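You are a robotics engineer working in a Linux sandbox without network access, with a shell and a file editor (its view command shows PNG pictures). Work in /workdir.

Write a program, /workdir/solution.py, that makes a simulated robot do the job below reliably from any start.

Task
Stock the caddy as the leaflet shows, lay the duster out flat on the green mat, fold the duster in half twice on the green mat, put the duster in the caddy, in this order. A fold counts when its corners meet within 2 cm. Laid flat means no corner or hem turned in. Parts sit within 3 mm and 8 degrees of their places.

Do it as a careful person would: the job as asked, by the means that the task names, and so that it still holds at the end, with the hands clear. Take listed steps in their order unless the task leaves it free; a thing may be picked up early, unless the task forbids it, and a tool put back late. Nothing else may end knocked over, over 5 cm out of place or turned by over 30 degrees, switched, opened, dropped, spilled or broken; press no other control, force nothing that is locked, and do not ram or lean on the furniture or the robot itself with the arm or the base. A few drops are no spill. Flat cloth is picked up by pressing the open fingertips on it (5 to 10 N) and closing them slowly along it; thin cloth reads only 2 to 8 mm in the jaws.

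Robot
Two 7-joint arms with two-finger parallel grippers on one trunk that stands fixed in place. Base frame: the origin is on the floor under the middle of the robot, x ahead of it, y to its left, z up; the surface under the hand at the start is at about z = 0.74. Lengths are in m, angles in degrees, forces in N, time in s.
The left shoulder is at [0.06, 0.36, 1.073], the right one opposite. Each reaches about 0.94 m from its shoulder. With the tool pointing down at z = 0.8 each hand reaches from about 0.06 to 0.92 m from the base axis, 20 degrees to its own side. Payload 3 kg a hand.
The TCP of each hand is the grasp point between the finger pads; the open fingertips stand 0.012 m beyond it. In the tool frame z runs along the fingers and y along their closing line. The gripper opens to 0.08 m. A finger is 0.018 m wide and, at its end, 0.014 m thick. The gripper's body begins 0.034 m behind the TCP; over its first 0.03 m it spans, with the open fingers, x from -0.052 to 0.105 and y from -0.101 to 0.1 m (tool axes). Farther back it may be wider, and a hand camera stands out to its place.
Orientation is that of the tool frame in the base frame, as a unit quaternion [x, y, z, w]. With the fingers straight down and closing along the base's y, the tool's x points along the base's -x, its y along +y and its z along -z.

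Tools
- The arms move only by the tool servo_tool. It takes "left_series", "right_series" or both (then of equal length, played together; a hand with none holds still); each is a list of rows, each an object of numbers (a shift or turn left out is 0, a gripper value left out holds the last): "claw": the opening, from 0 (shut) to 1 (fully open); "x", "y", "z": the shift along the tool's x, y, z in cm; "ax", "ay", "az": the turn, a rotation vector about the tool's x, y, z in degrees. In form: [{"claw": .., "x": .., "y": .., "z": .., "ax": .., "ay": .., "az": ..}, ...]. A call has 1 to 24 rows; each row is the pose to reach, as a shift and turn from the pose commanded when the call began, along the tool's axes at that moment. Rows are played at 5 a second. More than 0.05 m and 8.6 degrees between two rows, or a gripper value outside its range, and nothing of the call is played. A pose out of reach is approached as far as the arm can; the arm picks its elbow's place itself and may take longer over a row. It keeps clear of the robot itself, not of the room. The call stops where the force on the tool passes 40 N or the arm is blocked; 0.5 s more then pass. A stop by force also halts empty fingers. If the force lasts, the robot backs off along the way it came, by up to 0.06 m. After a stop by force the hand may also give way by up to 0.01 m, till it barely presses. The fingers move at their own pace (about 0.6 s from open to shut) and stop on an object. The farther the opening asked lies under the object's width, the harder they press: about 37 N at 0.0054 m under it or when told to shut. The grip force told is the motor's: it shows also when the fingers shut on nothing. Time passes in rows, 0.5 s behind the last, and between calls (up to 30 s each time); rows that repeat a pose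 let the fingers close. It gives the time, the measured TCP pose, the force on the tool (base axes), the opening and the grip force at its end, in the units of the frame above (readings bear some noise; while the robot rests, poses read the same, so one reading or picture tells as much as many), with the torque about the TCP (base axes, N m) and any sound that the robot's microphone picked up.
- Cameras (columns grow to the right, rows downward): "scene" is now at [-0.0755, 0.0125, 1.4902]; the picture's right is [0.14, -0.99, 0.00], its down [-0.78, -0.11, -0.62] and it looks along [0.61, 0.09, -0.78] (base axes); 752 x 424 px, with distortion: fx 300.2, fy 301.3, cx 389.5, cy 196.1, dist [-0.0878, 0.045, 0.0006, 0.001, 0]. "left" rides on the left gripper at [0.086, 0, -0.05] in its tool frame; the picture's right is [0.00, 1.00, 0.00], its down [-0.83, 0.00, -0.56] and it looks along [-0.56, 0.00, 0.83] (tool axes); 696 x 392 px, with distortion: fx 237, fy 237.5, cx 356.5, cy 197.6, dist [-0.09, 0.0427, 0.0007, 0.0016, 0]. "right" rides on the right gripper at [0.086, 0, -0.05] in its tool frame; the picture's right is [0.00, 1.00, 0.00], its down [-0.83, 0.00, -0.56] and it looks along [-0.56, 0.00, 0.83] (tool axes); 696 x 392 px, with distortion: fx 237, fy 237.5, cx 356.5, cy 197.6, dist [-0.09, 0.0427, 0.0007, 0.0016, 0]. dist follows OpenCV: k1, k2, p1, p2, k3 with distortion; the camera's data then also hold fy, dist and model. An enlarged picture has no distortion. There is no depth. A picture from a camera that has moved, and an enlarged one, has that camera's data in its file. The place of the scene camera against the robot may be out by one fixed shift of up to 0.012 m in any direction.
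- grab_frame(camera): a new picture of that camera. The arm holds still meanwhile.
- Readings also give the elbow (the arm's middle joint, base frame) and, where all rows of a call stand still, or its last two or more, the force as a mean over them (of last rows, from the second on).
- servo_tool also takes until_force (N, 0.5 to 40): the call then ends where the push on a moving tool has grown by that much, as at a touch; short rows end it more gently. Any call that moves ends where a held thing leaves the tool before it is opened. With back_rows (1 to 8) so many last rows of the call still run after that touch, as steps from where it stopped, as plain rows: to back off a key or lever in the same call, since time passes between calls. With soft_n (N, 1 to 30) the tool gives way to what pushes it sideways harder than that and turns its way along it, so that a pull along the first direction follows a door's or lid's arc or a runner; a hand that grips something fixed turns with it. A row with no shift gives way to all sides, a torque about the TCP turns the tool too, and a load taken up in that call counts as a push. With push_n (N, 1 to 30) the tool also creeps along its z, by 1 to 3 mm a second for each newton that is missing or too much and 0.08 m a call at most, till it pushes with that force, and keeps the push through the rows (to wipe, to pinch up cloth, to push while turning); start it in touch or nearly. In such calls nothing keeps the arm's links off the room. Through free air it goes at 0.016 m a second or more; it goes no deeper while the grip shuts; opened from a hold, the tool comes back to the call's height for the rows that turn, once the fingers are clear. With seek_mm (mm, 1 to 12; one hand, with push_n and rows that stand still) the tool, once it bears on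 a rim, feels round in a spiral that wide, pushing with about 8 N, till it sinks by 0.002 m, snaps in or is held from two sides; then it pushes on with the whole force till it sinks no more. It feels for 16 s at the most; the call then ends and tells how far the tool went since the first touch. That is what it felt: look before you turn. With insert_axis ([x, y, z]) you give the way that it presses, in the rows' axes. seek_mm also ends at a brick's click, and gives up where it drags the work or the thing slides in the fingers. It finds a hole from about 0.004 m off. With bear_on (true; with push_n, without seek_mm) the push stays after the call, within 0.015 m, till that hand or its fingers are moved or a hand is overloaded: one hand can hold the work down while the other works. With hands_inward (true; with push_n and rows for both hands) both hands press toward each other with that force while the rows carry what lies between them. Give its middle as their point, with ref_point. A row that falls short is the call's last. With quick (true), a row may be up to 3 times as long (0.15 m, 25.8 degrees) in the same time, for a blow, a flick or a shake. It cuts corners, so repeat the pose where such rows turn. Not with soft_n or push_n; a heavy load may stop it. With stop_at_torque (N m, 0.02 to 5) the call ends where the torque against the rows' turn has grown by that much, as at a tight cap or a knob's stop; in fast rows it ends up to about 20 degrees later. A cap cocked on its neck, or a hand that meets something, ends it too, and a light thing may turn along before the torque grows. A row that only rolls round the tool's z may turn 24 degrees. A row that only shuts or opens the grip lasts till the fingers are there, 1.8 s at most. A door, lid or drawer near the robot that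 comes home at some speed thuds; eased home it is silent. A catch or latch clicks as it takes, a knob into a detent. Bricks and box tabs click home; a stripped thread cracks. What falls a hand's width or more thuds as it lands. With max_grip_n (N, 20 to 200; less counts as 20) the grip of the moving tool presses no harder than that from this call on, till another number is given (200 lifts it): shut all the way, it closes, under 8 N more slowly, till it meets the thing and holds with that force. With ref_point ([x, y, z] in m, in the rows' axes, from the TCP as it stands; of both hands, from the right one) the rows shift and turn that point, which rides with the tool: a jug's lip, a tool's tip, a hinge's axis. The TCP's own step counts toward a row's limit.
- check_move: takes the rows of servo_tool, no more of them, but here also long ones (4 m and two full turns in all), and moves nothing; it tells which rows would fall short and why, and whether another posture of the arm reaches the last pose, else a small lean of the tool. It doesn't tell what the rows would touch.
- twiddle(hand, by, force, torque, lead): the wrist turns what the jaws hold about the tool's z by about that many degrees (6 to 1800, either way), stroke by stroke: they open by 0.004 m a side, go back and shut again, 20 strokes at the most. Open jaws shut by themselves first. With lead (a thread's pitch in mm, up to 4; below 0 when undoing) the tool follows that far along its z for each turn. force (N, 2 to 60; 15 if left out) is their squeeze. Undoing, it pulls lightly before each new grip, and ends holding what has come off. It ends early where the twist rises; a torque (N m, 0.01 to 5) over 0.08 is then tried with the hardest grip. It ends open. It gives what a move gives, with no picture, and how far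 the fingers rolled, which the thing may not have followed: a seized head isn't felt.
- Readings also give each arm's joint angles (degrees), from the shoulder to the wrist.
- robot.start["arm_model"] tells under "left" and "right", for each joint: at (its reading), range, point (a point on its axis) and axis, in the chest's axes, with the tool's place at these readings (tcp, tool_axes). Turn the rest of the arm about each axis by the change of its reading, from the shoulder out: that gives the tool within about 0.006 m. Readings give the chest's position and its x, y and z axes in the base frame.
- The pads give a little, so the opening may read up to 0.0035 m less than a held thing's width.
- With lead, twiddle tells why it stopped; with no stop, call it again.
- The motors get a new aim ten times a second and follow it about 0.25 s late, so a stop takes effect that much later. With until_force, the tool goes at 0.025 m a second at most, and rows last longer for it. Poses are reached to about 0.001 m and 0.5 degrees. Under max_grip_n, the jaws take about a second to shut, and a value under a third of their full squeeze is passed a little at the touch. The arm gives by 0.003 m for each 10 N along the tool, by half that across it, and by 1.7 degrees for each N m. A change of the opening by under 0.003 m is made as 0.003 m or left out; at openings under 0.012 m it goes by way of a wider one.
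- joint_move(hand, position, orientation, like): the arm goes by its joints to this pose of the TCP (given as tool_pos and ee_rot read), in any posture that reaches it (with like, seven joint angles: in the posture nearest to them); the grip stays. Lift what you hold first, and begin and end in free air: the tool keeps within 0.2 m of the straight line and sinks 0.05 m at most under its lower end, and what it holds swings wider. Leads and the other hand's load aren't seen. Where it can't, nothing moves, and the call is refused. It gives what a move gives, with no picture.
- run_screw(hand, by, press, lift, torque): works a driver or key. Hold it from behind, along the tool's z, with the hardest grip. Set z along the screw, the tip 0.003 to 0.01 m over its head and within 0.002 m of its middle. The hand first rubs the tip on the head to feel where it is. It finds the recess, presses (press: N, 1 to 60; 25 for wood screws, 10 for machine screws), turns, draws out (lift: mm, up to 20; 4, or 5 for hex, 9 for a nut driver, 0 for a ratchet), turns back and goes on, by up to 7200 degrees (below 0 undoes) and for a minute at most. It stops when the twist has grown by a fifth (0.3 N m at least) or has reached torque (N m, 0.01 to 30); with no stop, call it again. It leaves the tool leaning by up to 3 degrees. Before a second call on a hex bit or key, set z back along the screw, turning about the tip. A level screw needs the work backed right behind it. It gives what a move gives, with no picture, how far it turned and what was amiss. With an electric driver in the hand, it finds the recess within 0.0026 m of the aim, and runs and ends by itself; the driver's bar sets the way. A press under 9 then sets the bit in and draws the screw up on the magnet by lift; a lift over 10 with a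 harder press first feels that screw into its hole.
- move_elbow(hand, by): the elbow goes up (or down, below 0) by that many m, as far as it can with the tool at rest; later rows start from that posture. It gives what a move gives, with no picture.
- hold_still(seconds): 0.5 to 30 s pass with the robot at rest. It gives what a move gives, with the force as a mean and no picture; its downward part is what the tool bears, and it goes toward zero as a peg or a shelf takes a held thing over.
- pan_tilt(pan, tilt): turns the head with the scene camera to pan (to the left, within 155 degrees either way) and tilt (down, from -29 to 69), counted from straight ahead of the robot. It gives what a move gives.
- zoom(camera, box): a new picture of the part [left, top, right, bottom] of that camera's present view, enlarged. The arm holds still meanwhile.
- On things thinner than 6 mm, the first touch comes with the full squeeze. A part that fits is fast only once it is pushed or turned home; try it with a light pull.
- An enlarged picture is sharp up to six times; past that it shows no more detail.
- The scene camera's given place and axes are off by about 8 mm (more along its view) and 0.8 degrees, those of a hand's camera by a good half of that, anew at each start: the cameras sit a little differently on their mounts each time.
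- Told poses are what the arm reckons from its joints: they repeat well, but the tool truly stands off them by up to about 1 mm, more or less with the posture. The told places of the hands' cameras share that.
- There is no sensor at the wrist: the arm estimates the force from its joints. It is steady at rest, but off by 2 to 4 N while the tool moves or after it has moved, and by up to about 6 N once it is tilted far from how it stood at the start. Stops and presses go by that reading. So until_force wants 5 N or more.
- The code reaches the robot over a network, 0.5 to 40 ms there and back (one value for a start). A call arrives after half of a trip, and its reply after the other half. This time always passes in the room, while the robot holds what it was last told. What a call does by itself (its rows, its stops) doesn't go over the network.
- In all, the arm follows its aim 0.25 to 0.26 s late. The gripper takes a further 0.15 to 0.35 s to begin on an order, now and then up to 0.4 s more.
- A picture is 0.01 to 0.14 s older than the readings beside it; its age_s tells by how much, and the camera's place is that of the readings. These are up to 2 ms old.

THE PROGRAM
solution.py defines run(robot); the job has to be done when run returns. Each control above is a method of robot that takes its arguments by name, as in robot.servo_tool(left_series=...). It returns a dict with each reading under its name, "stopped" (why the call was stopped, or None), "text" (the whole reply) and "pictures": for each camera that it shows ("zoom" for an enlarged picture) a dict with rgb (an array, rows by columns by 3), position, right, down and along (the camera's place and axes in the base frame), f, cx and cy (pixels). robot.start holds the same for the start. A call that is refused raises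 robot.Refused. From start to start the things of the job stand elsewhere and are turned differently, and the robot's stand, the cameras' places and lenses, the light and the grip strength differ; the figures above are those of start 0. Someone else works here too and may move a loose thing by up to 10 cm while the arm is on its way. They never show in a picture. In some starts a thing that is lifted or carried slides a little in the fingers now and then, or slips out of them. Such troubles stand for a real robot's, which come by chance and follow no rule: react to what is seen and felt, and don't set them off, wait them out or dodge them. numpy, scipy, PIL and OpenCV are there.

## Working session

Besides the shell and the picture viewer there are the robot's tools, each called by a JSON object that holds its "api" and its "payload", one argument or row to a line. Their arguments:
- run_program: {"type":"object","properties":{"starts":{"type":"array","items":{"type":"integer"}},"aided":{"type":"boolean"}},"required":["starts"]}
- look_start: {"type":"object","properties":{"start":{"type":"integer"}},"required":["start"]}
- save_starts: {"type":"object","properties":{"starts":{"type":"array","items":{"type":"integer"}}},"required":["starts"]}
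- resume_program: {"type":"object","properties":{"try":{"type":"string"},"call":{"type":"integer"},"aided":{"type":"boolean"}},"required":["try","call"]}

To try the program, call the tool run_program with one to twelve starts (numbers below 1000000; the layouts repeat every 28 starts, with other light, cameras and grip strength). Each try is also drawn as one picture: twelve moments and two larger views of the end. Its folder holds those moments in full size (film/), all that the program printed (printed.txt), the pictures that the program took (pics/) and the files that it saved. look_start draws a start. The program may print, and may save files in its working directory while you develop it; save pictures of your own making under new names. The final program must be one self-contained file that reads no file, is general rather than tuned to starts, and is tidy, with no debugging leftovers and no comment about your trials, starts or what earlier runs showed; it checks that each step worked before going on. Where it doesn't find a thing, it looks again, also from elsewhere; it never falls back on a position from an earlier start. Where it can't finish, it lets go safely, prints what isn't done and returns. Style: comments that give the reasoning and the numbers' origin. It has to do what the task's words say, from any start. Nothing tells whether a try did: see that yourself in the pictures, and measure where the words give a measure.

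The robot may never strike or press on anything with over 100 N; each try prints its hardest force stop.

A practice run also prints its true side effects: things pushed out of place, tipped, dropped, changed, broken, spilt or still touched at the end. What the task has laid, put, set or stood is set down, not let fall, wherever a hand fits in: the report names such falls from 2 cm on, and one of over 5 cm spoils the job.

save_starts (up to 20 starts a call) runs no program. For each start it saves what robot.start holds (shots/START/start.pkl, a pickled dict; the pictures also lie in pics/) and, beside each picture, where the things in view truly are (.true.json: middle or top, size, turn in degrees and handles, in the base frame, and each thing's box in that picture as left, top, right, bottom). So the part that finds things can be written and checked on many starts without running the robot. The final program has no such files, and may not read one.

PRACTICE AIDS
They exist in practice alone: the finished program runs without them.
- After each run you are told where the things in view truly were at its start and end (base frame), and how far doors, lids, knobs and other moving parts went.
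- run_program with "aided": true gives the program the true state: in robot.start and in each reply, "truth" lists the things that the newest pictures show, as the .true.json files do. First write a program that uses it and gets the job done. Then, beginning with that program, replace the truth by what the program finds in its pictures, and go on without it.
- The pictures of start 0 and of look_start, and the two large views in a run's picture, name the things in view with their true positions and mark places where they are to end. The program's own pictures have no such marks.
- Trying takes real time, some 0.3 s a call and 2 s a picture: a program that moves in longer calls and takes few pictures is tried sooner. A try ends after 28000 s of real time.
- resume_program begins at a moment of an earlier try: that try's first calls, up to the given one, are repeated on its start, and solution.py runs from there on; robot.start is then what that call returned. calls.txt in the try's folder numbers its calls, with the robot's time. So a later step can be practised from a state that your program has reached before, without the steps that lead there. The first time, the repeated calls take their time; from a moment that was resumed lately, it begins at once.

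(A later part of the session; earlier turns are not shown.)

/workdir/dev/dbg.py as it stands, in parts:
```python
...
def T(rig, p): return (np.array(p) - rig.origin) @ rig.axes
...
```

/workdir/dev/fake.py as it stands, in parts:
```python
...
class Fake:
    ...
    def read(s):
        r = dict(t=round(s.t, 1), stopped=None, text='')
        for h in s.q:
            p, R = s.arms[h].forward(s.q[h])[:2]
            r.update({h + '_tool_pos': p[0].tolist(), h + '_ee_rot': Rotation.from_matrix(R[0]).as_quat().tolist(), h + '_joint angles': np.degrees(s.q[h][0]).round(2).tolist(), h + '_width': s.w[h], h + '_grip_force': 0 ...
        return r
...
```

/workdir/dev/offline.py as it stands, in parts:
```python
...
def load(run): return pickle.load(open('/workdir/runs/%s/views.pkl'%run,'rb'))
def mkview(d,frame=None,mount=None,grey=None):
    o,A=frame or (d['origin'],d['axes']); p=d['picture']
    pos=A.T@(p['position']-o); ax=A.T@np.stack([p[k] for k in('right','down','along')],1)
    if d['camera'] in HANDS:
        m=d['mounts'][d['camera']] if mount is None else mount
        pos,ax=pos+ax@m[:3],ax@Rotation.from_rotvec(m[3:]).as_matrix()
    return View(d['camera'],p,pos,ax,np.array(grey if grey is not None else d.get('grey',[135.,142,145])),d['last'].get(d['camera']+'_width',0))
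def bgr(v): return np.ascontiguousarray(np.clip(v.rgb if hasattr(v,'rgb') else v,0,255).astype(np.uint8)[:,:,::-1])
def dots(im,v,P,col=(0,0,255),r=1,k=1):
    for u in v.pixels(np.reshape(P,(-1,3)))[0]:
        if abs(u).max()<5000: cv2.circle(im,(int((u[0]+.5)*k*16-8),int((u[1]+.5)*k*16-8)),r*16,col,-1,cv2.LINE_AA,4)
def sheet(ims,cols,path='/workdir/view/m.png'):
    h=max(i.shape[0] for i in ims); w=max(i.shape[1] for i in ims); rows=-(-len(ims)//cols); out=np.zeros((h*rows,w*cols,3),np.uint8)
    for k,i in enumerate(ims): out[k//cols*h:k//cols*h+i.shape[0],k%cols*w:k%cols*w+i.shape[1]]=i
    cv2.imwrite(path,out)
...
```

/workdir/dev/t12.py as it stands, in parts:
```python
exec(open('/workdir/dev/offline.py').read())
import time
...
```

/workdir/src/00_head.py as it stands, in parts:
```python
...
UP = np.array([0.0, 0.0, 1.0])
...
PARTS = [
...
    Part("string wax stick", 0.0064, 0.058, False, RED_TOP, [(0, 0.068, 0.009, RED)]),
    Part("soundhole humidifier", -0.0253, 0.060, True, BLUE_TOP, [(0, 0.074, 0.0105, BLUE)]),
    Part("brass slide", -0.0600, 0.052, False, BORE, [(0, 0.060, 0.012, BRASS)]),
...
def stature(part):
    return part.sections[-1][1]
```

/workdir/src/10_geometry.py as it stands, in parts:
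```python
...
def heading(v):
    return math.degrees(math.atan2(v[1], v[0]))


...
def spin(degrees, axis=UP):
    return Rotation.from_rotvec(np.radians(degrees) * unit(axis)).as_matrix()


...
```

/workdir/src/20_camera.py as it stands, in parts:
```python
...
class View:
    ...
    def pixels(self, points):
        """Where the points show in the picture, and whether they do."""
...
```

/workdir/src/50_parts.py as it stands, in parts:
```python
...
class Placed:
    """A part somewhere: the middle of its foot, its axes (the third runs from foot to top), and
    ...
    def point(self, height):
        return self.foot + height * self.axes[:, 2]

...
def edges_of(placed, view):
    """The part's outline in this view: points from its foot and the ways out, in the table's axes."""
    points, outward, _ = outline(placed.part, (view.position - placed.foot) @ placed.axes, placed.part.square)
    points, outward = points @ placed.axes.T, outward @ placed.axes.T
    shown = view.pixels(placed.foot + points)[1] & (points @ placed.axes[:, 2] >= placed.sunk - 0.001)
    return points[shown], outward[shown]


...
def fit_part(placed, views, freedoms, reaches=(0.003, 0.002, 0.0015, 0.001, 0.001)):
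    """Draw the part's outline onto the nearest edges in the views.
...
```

```bash
cd /workdir; cut -c1-170 runs/024_start23/log.txt | grep -v "best_place" | head -60; echo; grep -v best_place runs/024_start14/log.txt | grep -A200 "check_seat soundhole" | cut -c1-170 | head -50
```

```text
fine [0.4364 0.2151 0.74  ] -0.10221813293294929 [ 0.0002  0.0021 -0.0049 -0.0016  0.0015 -0.0012] {'name': 'green mat', 'top': [0.437, 0.217, 0.742], 'size': [0.34, 0.32
  32.6 survey  -> None 
  49.0 approach guitar polish bottle -> [192. 461.   0.] score 0.81 up True err [-0.1 -0.9  0.2] tilt 0 
  57.8 grasp guitar polish bottle -> True 
        in hand score 0.93 moved [ 0.3 -0.2 -0.1] turned 0.3
  61.8 measure guitar polish bottle -> True foot-hole [ 0.3  0.3 22.7] tilt 0.5 grip 0.3 err [-0.3 -0.9 -0.3] tilt 1
        in hand score 0.98 moved [-0.2  0.1  0. ] turned 0.2
  63.3 measure guitar polish bottle -> True foot-hole [0.2 0.1 7. ] tilt 0.4 grip 0.2 err [-0.  -0.9 -0. ] tilt 0
   call 37 servo_tool stopped: stopped in row 13 (left hand): the force on the tool changed by as much as  
  71.2 insert guitar polish bottle -> True 
  71.2 check_seat guitar polish bottle -> True 
  74.2 approach fret oil bottle -> [ 52. 512.   0.] score 0.84 up True err [-0.   0.4  0.1] tilt 0 
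  82.5 grasp fret oil bottle -> True 
        in hand score 0.90 moved [-0.8  0.3  0.3] turned 0.2
  87.4 measure fret oil bottle -> True foot-hole [-0.2 -0.3 21.4] tilt 0.7 grip 0.0 err [-0.1  0.2  0.4] tilt 1
        in hand score 1.00 moved [ 0.1 -0.5  0.4] turned 0.3
  88.9 measure fret oil bottle -> True foot-hole [0.5 0.3 7.6] tilt 0.8 grip -0.3 err [ 0.2 -0.8  0.6] tilt 0
   call 56 servo_tool stopped: stopped in row 13 (left hand): the force on the tool changed by as much as  
  96.8 insert fret oil bottle -> True 
  96.8 check_seat fret oil bottle -> True 
 100.6 approach string wax stick -> [185. 347.  -0.] score 0.94 up True err [ 0.3 -1.3 -0.1] tilt 0 
 108.7 grasp string wax stick -> True 
        in hand score 0.83 moved [-0.8  0.4  0.2] turned 0.2
 113.9 measure string wax stick -> True foot-hole [-0.2 -0.  22.1] tilt 0.1 grip 0.2 err [-0.5 -0.5  0.1] tilt 0
        in hand score 1.00 moved [-0.2 -0.6  0.3] turned 0.3
 115.4 measure string wax stick -> True foot-hole [ 0.  -0.4  7.3] tilt 0.4 grip -0.1 err [-0.5 -0.8  0.3] tilt 0
   call 75 servo_tool stopped: stopped in row 13 (left hand): the force on the tool changed by as much as  
 123.8 insert string wax stick -> True 
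 123.8 check_seat string wax stick -> True 
 127.1 approach soundhole humidifier -> [169. 403.   0.] score 0.78 up True err [ 0.2 -0.3  0.1] tilt 0 
 134.8 grasp soundhole humidifier -> True 
        in hand score 1.00 moved [-1.1 -0.9  0.2] turned 0.3
 139.6 measure soundhole humidifier -> True foot-hole [-0.9 -0.4 22.1] tilt 0.3 grip -0.1 err [ 0.  -0.7  0.1] tilt 0
        in hand score 1.00 moved [-0.1 -0.3  0.4] turned 0.3
 141.1 measure soundhole humidifier -> True foot-hole [ 0.5 -0.9  7.1] tilt 0.4 grip -0.5 err [-0.8 -1.2  0.1] tilt 0
   call 94 servo_tool stopped: stopped in row 13 (left hand): the force on the tool changed by as much as  
 148.8 insert soundhole humidifier -> True 
 148.8 check_seat soundhole humidifier -> True 
 151.7 approach brass slide -> [-109.  478.   -0.] score 0.84 up True err [-0.4  0.2 -0.5] tilt 0 
 158.7 grasp brass slide -> True 
        in hand score 0.93 moved [-1.2  0.1  0.2] turned 0.1
 165.4 measure brass slide -> True foot-hole [-1.4 -0.9 21.5] tilt 0.2 grip -0.0 err [-1.  -0.5 -0.5] tilt 0
        in hand score 1.00 moved [-0.1 -0.9  0.2] turned 0.2
 166.9 measure brass slide -> True foot-hole [-0.2 -0.1  7.8] tilt 0.4 grip -0.2 err [-0.8 -0.5  0.8] tilt 0
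   call 114 servo_tool stopped: stopped in row 4 (left hand): the force on the tool changed by as much as w 
        in hand score 1.00 moved [ 0.3 -0.1  0.3] turned 0.2
 171.6 measure brass slide -> True foot-hole [-0.2 -0.3  6.9] tilt 0.1 grip -0.5 err [-0.7 -1.1 -0.1] tilt 0
   call 120 servo_tool stopped: stopped in row 13 (left hand): the force on the tool changed by as much as  
 179.4 insert brass slide -> True 
 179.4 check_seat brass slide -> True 
 182.3 approach graphite tube -> [-149.  382.    0.] score 0.60 up True err [-0.9 -0.3  0. ] tilt 0 
 189.0 grasp graphite tube -> True 
        in hand score 0.83 moved [-0.5  0.3  0.1] turned 0.3
 195.8 measure graphite tube -> True foot-hole [-0.6  0.6 21.9] tilt 0.4 grip 0.1 err [-0.2  0.1 -0.1] tilt 1
        in hand score 0.94 moved [ 0.6 -0.4  0.1] turned 0.3
 197.3 measure graphite tube -> False foot-hole [ 0.4 -0.6  7.3] tilt 0.4 grip -0.0 err [-0.2  0.   0.3] tilt 1
   call 140 servo_tool stopped: stopped in row 13 (left hand): the force on the tool changed by as much as  
 205.2 insert graphite tube -> True 
 205.2 check_seat graphite tube -> True 
real 235

 156.3 check_seat soundhole humidifier -> True 
 159.1 approach brass slide -> [-28. 455.  -0.] score 0.79 up True err [-0.4  0.4 -0.2] tilt 0 
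 166.3 grasp brass slide -> True 
        in hand score 0.90 moved [ 0.   6.9 -7.9] turned 6.5
 172.6 measure brass slide -> True foot-hole [-0.3  7.5 14. ] tilt 6.5 grip 8.0 err [ 0.1  4.7 -8.2] tilt 0
        in hand score 0.94 moved [-0.2 -0.1  0.1] turned 0.2
 175.4 measure brass slide -> True foot-hole [-0.1 -0.2  6.9] tilt 0.0 grip 8.4 err [-0.1  3.5 -9.1] tilt 6
   call 116 servo_tool stopped: stopped in row 7 (left hand): the force on the tool changed by as much as w 
        in hand score 0.92 moved [0.3 0.1 0.1] turned 0.1
 180.8 measure brass slide -> True foot-hole [ 0.5 -0.4  6.6] tilt 0.1 grip 8.3 err [-0.3  3.1 -8.4] tilt 6
   call 122 servo_tool stopped: stopped in row 8 (left hand): the force on the tool changed by as much as w 
        in hand score 0.95 moved [-0.4  0.2  0.1] turned 0.0
 186.3 measure brass slide -> True foot-hole [0.6 0.1 6.6] tilt 0.0 grip 8.3 err [-0.5  3.  -8.4] tilt 6
   call 128 servo_tool stopped: stopped in row 7 (left hand): the force on the tool changed by as much as w 
        in hand score 0.95 moved [ 0.3  0.1 -0. ] turned 0.1
 191.8 measure brass slide -> True foot-hole [ 0.2 -0.   7.1] tilt 0.1 grip 8.3 err [ 0.2  3.  -7.9] tilt 6
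   call 134 servo_tool stopped: stopped in row 8 (left hand): the force on the tool changed by as much as w 
        in hand score 0.93 moved [-0.  -0.3  0.1] turned 0.1
 197.3 measure brass slide -> True foot-hole [0.1 0.1 6.6] tilt 0.2 grip 8.2 err [ 0.1  3.9 -8.4] tilt 6
   call 140 servo_tool stopped: stopped in row 7 (left hand): the force on the tool changed by as much as w 
        in hand score 0.95 moved [ 0.2 -0.   0. ] turned 0.1
 202.8 measure brass slide -> True foot-hole [ 0.  -0.2  7.1] tilt 0.3 grip 8.2 err [ 0.1  3.6 -7.9] tilt 6
   call 146 servo_tool stopped: stopped in row 7 (left hand): the force on the tool changed by as much as w 
   call 150 servo_tool stopped: stopped in row 9 (left hand): the force on the tool changed by as much as w 
 220.6 put_down brass slide -> None 
 220.6 insert brass slide -> False 
 231.9 survey  -> None 
 306.2 search brass slide -> None 
 312.6 approach brass slide -> [244. -15.  11.] score 0.34 up False err [ 274.9 -110.9  -22.6] tilt 0 
 329.4 grasp brass slide -> False 
 329.4 stand_up brass slide -> False 
 344.3 survey  -> None 
 437.3 search brass slide -> None 
 444.0 approach brass slide -> [244. -13.  13.] score 0.30 up False err [ 279.1 -112.   -17.1] tilt 0 
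 461.7 grasp brass slide -> False 
 461.7 stand_up brass slide -> False 
 476.6 survey  -> None 
UNFINISHED the brass slide can't be found
real 688
```

```bash
cd /workdir && grep -v "in hand score\|force on the tool" runs/024_start4/log.txt | cut -c1-150 | awk 'NR>14' | grep -v "best_place" | head -70; grep -c . runs/024_start4/log.txt; grep -A3 "in hand score 0.[0-7]" runs/024_start19/log.txt | cut -c1-150|head
```

```text
  78.1 check_seat guitar polish bottle -> True 
  81.1 approach fret oil bottle -> [ 48. 475.   0.] score 0.81 up True err [0.3 0.8 0.1] tilt 0 
  89.3 grasp fret oil bottle -> True 
  93.8 measure fret oil bottle -> True foot-hole [-0.2  0.4 21.8] tilt 0.6 grip -0.0 err [ 0.7  2.5 -0.2] tilt 0
  95.3 measure fret oil bottle -> True foot-hole [ 0.3 -0.9  7.9] tilt 0.3 grip -0.1 err [0.8 1.6 0.9] tilt 0
 103.4 insert fret oil bottle -> True 
 103.4 check_seat fret oil bottle -> True 
 106.3 approach string wax stick -> [-127.  487.    0.] score 0.91 up True err [-0.1  0.7  0. ] tilt 0 
 114.0 grasp string wax stick -> True 
 120.6 measure string wax stick -> True foot-hole [ 0.3  1.  22.3] tilt 0.6 grip -0.1 err [0.1 1.3 0.3] tilt 1
 122.1 measure string wax stick -> True foot-hole [ 0.4 -1.   6.7] tilt 0.4 grip -0.5 err [0.4 1.  0.7] tilt 0
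 129.9 insert string wax stick -> True 
 129.9 check_seat string wax stick -> True 
 133.1 approach soundhole humidifier -> [181. 320.   0.] score 0.86 up True err [-0.8  0.6  0.1] tilt 0 
 140.9 grasp soundhole humidifier -> True 
 145.4 measure soundhole humidifier -> True foot-hole [ 0.2 -3.6 13. ] tilt 6.1 grip 11.3 err [ 0.2 -1.6 12.8] tilt 1
 148.4 measure soundhole humidifier -> True foot-hole [ 0.6  1.4 11.6] tilt 0.2 grip 11.3 err [ 0.4 -0.1 12.6] tilt 3
 153.0 measure soundhole humidifier -> True foot-hole [-0.8  0.4  2.7] tilt 0.7 grip 17.8 err [0.2 1.  2.7] tilt 3
 160.6 insert soundhole humidifier -> True 
 160.6 check_seat soundhole humidifier -> True 
 163.5 approach brass slide -> [-158.  362.   -0.] score 0.76 up True err [ 0.   1.4 -0.4] tilt 0 
 171.0 grasp brass slide -> True 
 177.6 measure brass slide -> True foot-hole [-0.1  2.3 18.5] tilt 4.0 grip 4.8 err [-0.5  2.9 -4.5] tilt 0
 180.8 measure brass slide -> True foot-hole [-0.4  0.2  7. ] tilt 0.1 grip 4.7 err [-0.3  3.  -4. ] tilt 4
 185.8 measure brass slide -> True foot-hole [ 0.3 -2.3  6.7] tilt 0.4 grip 1.9 err [ 0.5  0.4 -1.3] tilt 4
 190.7 measure brass slide -> True foot-hole [ 0.2 -2.   7.4] tilt 0.5 grip 0.4 err [-0.6  0.   0.4] tilt 4
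 195.5 measure brass slide -> True foot-hole [-0.7 -1.3  7.4] tilt 0.6 grip -0.2 err [ 0.1 -0.9  0.4] tilt 5
 201.4 measure brass slide -> True foot-hole [ 0.5 -1.   7.1] tilt 0.4 grip -0.5 err [ 0.4 -1.4  1.1] tilt 4
 206.2 measure brass slide -> True foot-hole [-0.1 -0.8  7.5] tilt 0.6 grip -0.8 err [ 0.7 -1.5  1.4] tilt 5
 223.3 put_down brass slide -> None 
 223.3 insert brass slide -> False 
 237.5 survey  -> None 
 245.9 approach brass slide -> None 
 266.4 survey  -> None 
 289.7 approach brass slide -> None 
 308.5 survey  -> None 
 330.9 approach brass slide -> None 
 349.1 survey  -> None 
 370.1 approach brass slide -> None 
 390.1 survey  -> None 
 413.8 approach brass slide -> None 
 433.9 survey  -> None 
 456.0 approach brass slide -> None 
 475.5 survey  -> None 
 497.1 approach brass slide -> None 
 516.7 survey  -> None 
 539.7 approach brass slide -> None 
 559.8 survey  -> None 
 582.2 approach brass slide -> None 
 602.0 survey  -> None 
 610.7 approach brass slide -> None 
 630.5 survey  -> None 
 651.3 approach brass slide -> None 
 670.8 survey  -> None 
 691.4 approach brass slide -> None 
 711.1 survey  -> None 
   call 460 servo_tool stopped: None t: 752.4
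left_tool_pos: [0.2294, 0.7228, 1.1013]
left_ee_rot: [-0.537, 0.843, 0.0, -0.002]
left_ft_force: [-0.6, -0.9, -0.8]
left_moment: [0.07, -0.11, -0.03]
left_width: 0.08
left_grip_force: 0.1
lef
 772.7 search brass slide -> None 
 781.6 approach brass slide -> [-50.  80.   2.] score 0.44 up True err [-0.4  2.   0.2] tilt 0 
 789.6 grasp brass slide -> True 
 795.1 measure brass slide -> True foot-hole [-0.2 -2.2 22.9] tilt 0.2 grip 0.0 err [0.6 1.3 0.9] tilt 0
 796.5 measure brass slide -> True foot-hole [ 0.2 -0.9  7.4] tilt 0.3 grip -0.1 err [0.1 0.4 0.4] tilt 0
 801.3 measure brass slide -> True foot-hole [-0.5 -0.6  8.2] tilt 0.1 grip -0.1 err [-0.1  1.3  0.2] tilt 0
249
```

```bash
cd /workdir && cat > dev/t13.py <<'EOF'
exec(open('/workdir/dev/offline.py').read())
import time,glob
np.set_printoptions(precision=1,suppress=True,linewidth=200); ims=[]
want=[('024_start4',3),('024_start4',4),('024_start14',4),('024_start19',4),('024_start14',5),('024_start23',5),('024_start19',5),('024_start23',2),('024_start19',0)]
for run,k in want:
    D=load(run); p=PARTS[k]
    L=[d for d in D if d['tag']=='measure '+p.name and 'dist' not in d['picture']]
    if not L: continue
    d=L[0]; v=mkview(d); h=d['camera']; o,A=d['origin'],d['axes']; v.opening=0.08
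    P=A.T@(d['last'][h+'_tool_pos']-o); R=A.T@Rotation.from_quat(d['last'][h+'_ee_rot']).as_matrix()
    t=[t for t in d['truth'] if t['name']==p.name][0]; c=(np.array(t['centre'])-o)@A-stature(p)/2*UP
    e=Placed(p,c,spin(heading(R[:,0]))); f=fit_part(e,[v],np.diag([.002,.002,.002,.006,.006,0])[:5]); print(run,p.name,(c-P+p.grip*UP)*1000,(f.foot-c)*1000,f.score)
    im=cv2.resize(bgr(v),None,fx=2,fy=2,interpolation=cv2.INTER_CUBIC); im=np.clip(im*1.4,0,255).astype(np.uint8); dots(im,v,f.foot+edges_of(f,v)[0],k=2); u=v.pixels(f.point(.03)[None])[0][0]*2
    x=int(u[0])-110; ims.append(im[150:,x:x+220].copy())
sheet(ims,8)
EOF
python3 dev/t13.py
```

```text
024_start4 soundhole humidifier [ -0.4   1.2 -24.3] [-0.2  0.3  1. ] 0.98333335
024_start4 brass slide [-0.1 -1.2 -0.3] [-0.2  0.2  0.6] 0.8888889
024_start14 brass slide [-0.  -0.7 -0. ] [-0.   1.1  0.9] 0.7962963
024_start19 brass slide [ 0.4 -1.5 -0.6] [-0.9  0.   1.9] 0.8518519
024_start23 graphite tube [-0.3  0.2 -0. ] [ 0.  -0.3  0.5] 0.8494268
024_start19 graphite tube [ 0.4 -0.9 -1.9] [-0.2  0.4  1.4] 0.9116663
024_start23 string wax stick [-0.4  0.6 -0.3] [-0.5 -1.2  1.1] 0.94827586
024_start19 guitar polish bottle [ 1.2 -0.5 -0.6] [ 0.2 -0.5  0.4] 0.84759533
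```

View /workdir/view/m.png

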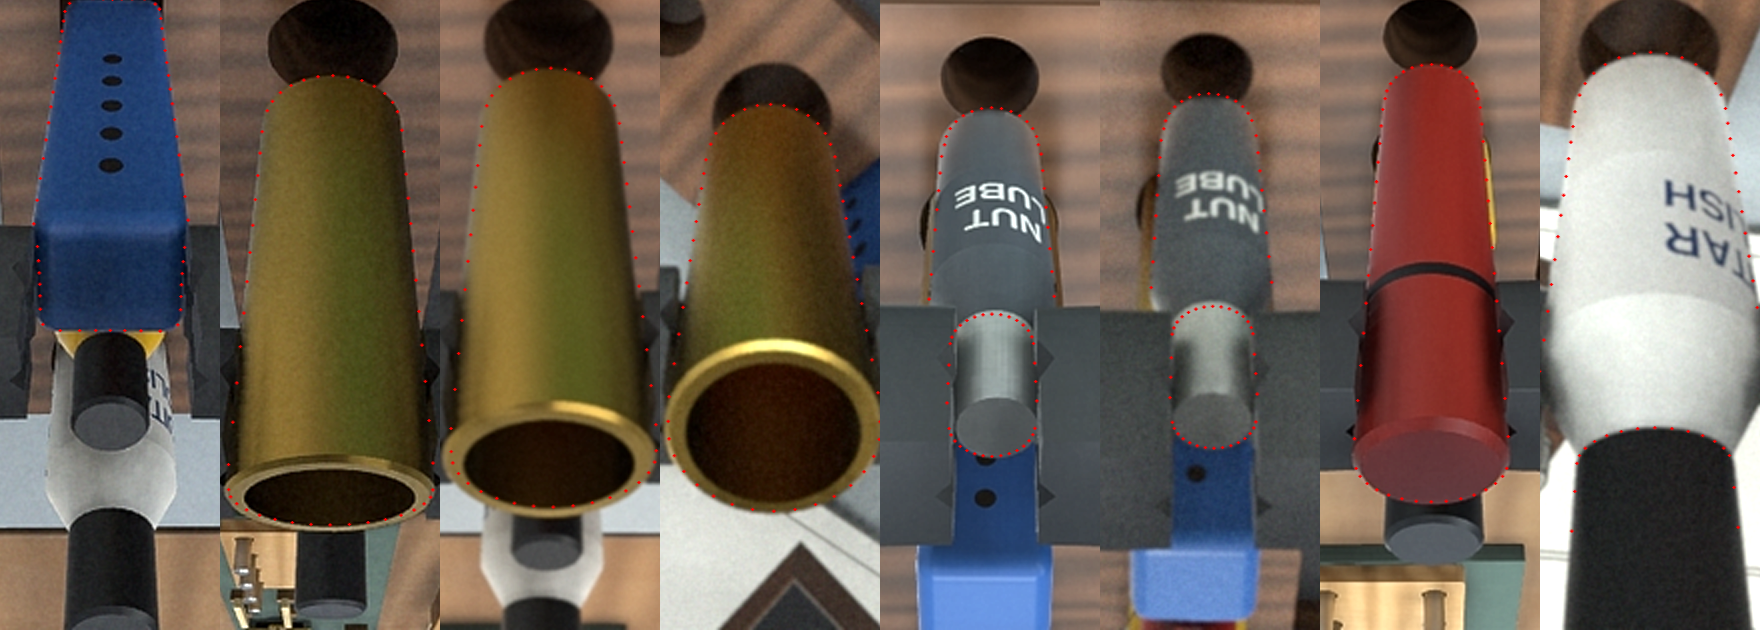

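```bash
cd /workdir && ls . src dev runs | head -100 && cat mk.sh && wc -l src/*.py && cat src/00_head.py src/10_geometry.py src/20_camera.py
```

```text
.:
dev
layouts.txt
mk.sh
mont.py
pics
runs
shots
solution.py
src
start0
view

dev:
cal021.pkl
dbg.py
e1.py
e2.py
e3.py
e4.py
e5.py
e6.py
e7.py
e8.py
e9.py
fake.py
heaps.py
offline.py
s1.py
s2.py
s3.py
s4.py
t1.py
t10.py
t11.py
t12.py
t13.py
t2.py
t3.py
t4.py
t5.py
t6.py
t7.py
t8.py
t9.py
xlib.py

runs:
002_start1
004_start0
005_start0
006_start0
007_start0
008_start0
009_start0
010_start0
011_start0
012_start0
013_start0
014_start0
015_start0
016_start0
017_start0
018_start0
019_start0
020_start0
021_start0
021_start14
021_start19
021_start23
021_start4
021_start9
022_start0
022_start19
023_start0
023_start14
023_start19
023_start4
024_start14
024_start19
024_start23
024_start4

src:
00_head.py
10_geometry.py
20_camera.py
30_arm.py
40_table.py
45_caddy.py
50_parts.py
55_stock.py
#!/bin/bash
# usage: mk.sh [dev files...]  -> solution.py
cd /workdir; cat src/*.py "$@" > solution.py && python3 -m pyflakes solution.py 2>/dev/null | head; python3 -c "import ast;ast.parse(open('solution.py').read())"
   70 src/00_head.py
   67 src/10_geometry.py
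   94 src/20_camera.py
  313 src/30_arm.py
  105 src/40_table.py
  134 src/45_caddy.py
  232 src/50_parts.py
  326 src/55_stock.py
 1341 total
"""Stock the guitar care caddy, then lay out, fold and stow the duster.

Everything is worked out in the table's frame: its origin lies on the table top under the middle
of the green mat, x points away from the robot, y towards the caddy and z up. Lengths are in m and
angles in degrees, except that joint angles are in radians.
"""
import itertools
import math
from collections import namedtuple

import cv2
import numpy as np
from scipy import ndimage
from scipy.optimize import least_squares
from scipy.spatial.transform import Rotation, Slerp

HANDS = ("left", "right")
UP = np.array([0.0, 0.0, 1.0])

# From the robot's description.
TABLE_HEIGHT = 0.74
FULL_OPENING = 0.08
TIP = 0.012                                   # the fingertips stand this far beyond the TCP
CAMERA = np.array([0.086, 0.0, -0.05])        # a hand's camera in the tool frame
ROW_SHIFT, ROW_TURN, ROWS = 0.045, 7.8, 24    # a little under the limits of servo_tool

# Sizes of the things of the job, measured in close pictures and by touch.
MAT_HALF = np.array([0.16, 0.17])
MAT_TOP = 0.002
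RIM = 0.03                                    # height of the caddy
FELT = 0.006                                  # height of the caddy's floor
CADDY_HALF = np.array([0.128, 0.105])
SIDE = 0.25                                   # the duster is a square


class Unfinished(Exception):
    """A step of the job can't be done."""


# Colours relative to the grey of the table under the same light.
WHITE, BLACK, GRAPHITE = (1.2, 1.15, 1.1), (0.27, 0.26, 0.26), (0.42, 0.42, 0.43)
YELLOW, BRASS, RED, BLUE = (1.1, 0.85, 0.28), (0.8, 0.63, 0.3), (0.8, 0.3, 0.27), (0.33, 0.5, 0.8)
BLACK_TOP, WHITE_TOP = (BLACK, (0.48, 0.48, 0.48)), (WHITE, (1.6, 1.55, 1.5))
RED_TOP, BLUE_TOP = (RED, (1.3, 0.68, 0.64)), (BLUE, (0.6, 0.85, 1.25))
BORE = (0.19, 0.11, 0.03), (0.2, 0.17, 0.11), (0.6, 0.6, 0.6)

# The parts in the leaflet's order, which fills the row of holes from left to right. `hole` is the
# place along that row, `grip` the TCP's height over the part's foot, `top` the colours of its upper
# end, and `sections` its body and cap as (from height, to height, half width, colour).
Part = namedtuple("Part", "name hole grip square top sections")
PARTS = [
    Part("guitar polish bottle", 0.0820, 0.063, False, BLACK_TOP, [(0, 0.063, 0.016, WHITE), (0.0713, 0.090, 0.0098, BLACK)]),
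    Part("fret oil bottle", 0.0408, 0.052, False, BLACK_TOP, [(0, 0.052, 0.013, YELLOW), (0.0584, 0.074, 0.008, BLACK)]),
    Part("string wax stick", 0.0064, 0.058, False, RED_TOP, [(0, 0.068, 0.009, RED)]),
    Part("soundhole humidifier", -0.0253, 0.060, True, BLUE_TOP, [(0, 0.074, 0.0105, BLUE)]),
    Part("brass slide", -0.0600, 0.052, False, BORE, [(0, 0.060, 0.012, BRASS)]),
    Part("graphite tube", -0.0917, 0.056, False, WHITE_TOP, [(0, 0.038, 0.0075, GRAPHITE), (0.0426, 0.054, 0.0047, WHITE)]),
]
HOLE_ROW = 0.100                              # from the caddy's middle towards its far end
PLAY = 0.001                                  # a hole is this much wider than its part, each side



def girth(part):
    """Half the part's width."""
    return part.sections[0][2]


def stature(part):
    return part.sections[-1][1]

# ---------------------------------------------------------------------------------- geometry

def unit(v):
    return np.asarray(v, float) / np.linalg.norm(v)


def length(v):
    return float(np.linalg.norm(v))


def at(xy, z):
    return np.array([xy[0], xy[1], z], float)


def way(degrees):
    return np.array([math.cos(math.radians(degrees)), math.sin(math.radians(degrees))])


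def heading(v):
    return math.degrees(math.atan2(v[1], v[0]))


def leftward(v):
    return np.array([-v[1], v[0]])


def wrap(degrees, period=360):
    return (degrees + period / 2) % period - period / 2


def spin(degrees, axis=UP):
    return Rotation.from_rotvec(np.radians(degrees) * unit(axis)).as_matrix()


def angle_between(a, b):
    return math.degrees(Rotation.from_matrix(a.T @ b).magnitude())


def downward(side, lean=0.0):
    """Tool axes with the fingers down and the camera towards the heading `side`.

    `lean` tips the fingers towards the camera's side. It turns about the closing line, so both
    fingers stay level and can still grip an upright thing or press on the mat together."""
    return spin(side) @ spin(-lean, [0, 1, 0]) @ np.diag([1.0, -1.0, -1.0])


class Solid:
    """A box, or a cylinder along its third axis, that the arms keep clear of."""

    def __init__(self, centre, half, axes=np.eye(3), rod=False):
        self.centre, self.half, self.axes, self.rod = np.array(centre), np.array(half), axes, rod

    def distance(self, points):
        local = np.abs((points - self.centre) @ self.axes)
        if self.rod:
            local[..., 0] = local[..., 1] = np.hypot(local[..., 0], local[..., 1])
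        out = local - self.half
        if self.rod:
            out = out[..., 1:]
        return np.linalg.norm(np.maximum(out, 0), axis=-1) + np.minimum(out.max(-1), 0)


def block(x, y, top):
    """The box that stands on the table between these x and these y."""
    return Solid([np.mean(x), np.mean(y), top / 2], [np.ptp(x) / 2, np.ptp(y) / 2, top / 2])


# ----------------------------------------------------------------------------------- cameras

class View:
    """A picture with its camera's place and axes (right, down, along) and the table's grey in it."""

    def __init__(self, camera, picture, position, axes, grey, opening):
        self.camera, self.picture, self.position, self.axes, self.grey = camera, picture, position, axes, grey
        self.rgb = np.asarray(picture["rgb"], np.float32)
        self.focal = np.array([picture["f"], picture.get("fy", picture["f"])])
        self.middle = np.array([picture["cx"], picture["cy"]])
        self.dist = picture.get("dist", [0.0] * 5)
        self.shades = np.log(cv2.GaussianBlur(self.rgb, (0, 0), 0.6) / np.float32(grey) + 0.08)
        self.likenesses = {}
        self.opening = opening

    def pixels(self, points):
        """Where the points show in the picture, and whether they do."""
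        local = (np.asarray(points) - self.position) @ self.axes
        depth = np.maximum(local[..., 2], 1e-3)
        x, y = local[..., 0] / depth, local[..., 1] / depth
        k1, k2, p1, p2 = self.dist[:4]
        r2 = x * x + y * y
        k = 1 + k1 * r2 + k2 * r2 * r2
        uv = np.stack([x * k + 2 * p1 * x * y + p2 * (r2 + 2 * x * x),
                       y * k + p1 * (r2 + 2 * y * y) + 2 * p2 * x * y], -1) * self.focal + self.middle
        seen = (local[..., 2] > 0.02) & (uv >= 0).all(-1) & (uv <= np.array(self.rgb.shape[1::-1]) - 1).all(-1)
        if self.camera in HANDS:
            # The fingers, 0.105 from the camera, begin 17 degrees below its axis, and the body at 37.
            seen &= y < np.where(np.abs(x) < self.opening / 2 / 0.105, math.tan(math.radians(36)), math.tan(math.radians(15.5)))
        return uv, seen

    def colours(self, points, image=None):
        """The colours at these points (or the values of another image of the same size)."""
        image = self.rgb if image is None else image
        uv, seen = self.pixels(points)
        layers = image.reshape(image.shape[:2] + (-1,))
        values = np.stack([ndimage.map_coordinates(layers[..., i], [uv[..., 1], uv[..., 0]], order=1, mode="nearest")
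                           for i in range(layers.shape[2])], -1)
        return (values if image.ndim == 3 else values[..., 0]), seen

    def likeness(self, colour):
        """From 0 to 1 for each pixel. Shade changes brightness far more than hue, so hue counts more."""
        if colour not in self.likenesses:
            off = self.shades - np.log(np.float32(colour) + 0.08)
            light = off.mean(-1)
            hue = np.linalg.norm(off - light[..., None], axis=-1)
            coloured = np.ptp(colour) > 0.2 * max(colour)
            self.likenesses[colour] = 1 / (1 + (light / (0.55 if coloured else 0.35)) ** 4 + (hue / (0.22 if coloured else 0.1)) ** 4)
        return self.likenesses[colour]


def level_grid(centre, half, z, step):
    """Points on a level plane; rows run along x and columns along y."""
    half = np.broadcast_to(half, 2)
    x, y = (centre[i] + np.arange(-round(half[i] / step), round(half[i] / step) + 1) * step for i in (0, 1))
    return np.stack(np.broadcast_arrays(x[:, None], y[None, :], z), -1).astype(float)


def blobs(mask):
    """The connected parts of a mask, largest first."""
    labels, count = ndimage.label(mask)
    order = np.argsort(-np.bincount(labels.ravel(), minlength=count + 1)[1:])
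    return (labels == i + 1 for i in order)


def edge_offsets(view, points, normals, reach, signal, contrast, run=0.003):
    """How far along its normal from each point `signal` of the colour falls; NaN where it doesn't.

    The profile is averaged over `run` either way along the edge, against the grain of the picture."""
    steps = np.linspace(-reach, reach, 41)
    along = np.cross(normals, UP)[:, None, None] * np.linspace(-run, run, 5)[None, None, :, None]
    rgb, seen = view.colours(points[:, None, None] + normals[:, None, None] * steps[None, :, None, None] + along)
    profiles = signal(rgb).mean(2)
    offsets = np.full(len(points), np.nan)
    for i, profile in enumerate(profiles):
        inside, outside = np.median(profile[:7]), np.median(profile[-7:])
        level = profile - (inside + outside) / 2
        falls = np.flatnonzero((level[:-1] > 0) & (level[1:] <= 0))
        if seen[i].all() and inside - outside > contrast and len(falls) == 1:
            j = falls[0]
            offsets[i] = steps[j] + (steps[1] - steps[0]) * level[j] / (level[j] - level[j + 1])
    return offsets


def greenness(rgb):
    """High on the mat, and about nil on all that borders on it: grey table, wood, floor, duster."""
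    return np.maximum(0, 2 * rgb[..., 1] - rgb[..., 0] - np.maximum(rgb[..., 0], rgb[..., 2]))


def soften(misses):
    """Residuals whose squares grow ever more slowly beyond 1, so that stray points count little."""
    return np.sign(misses) * np.sqrt(np.log1p(misses ** 2))
```

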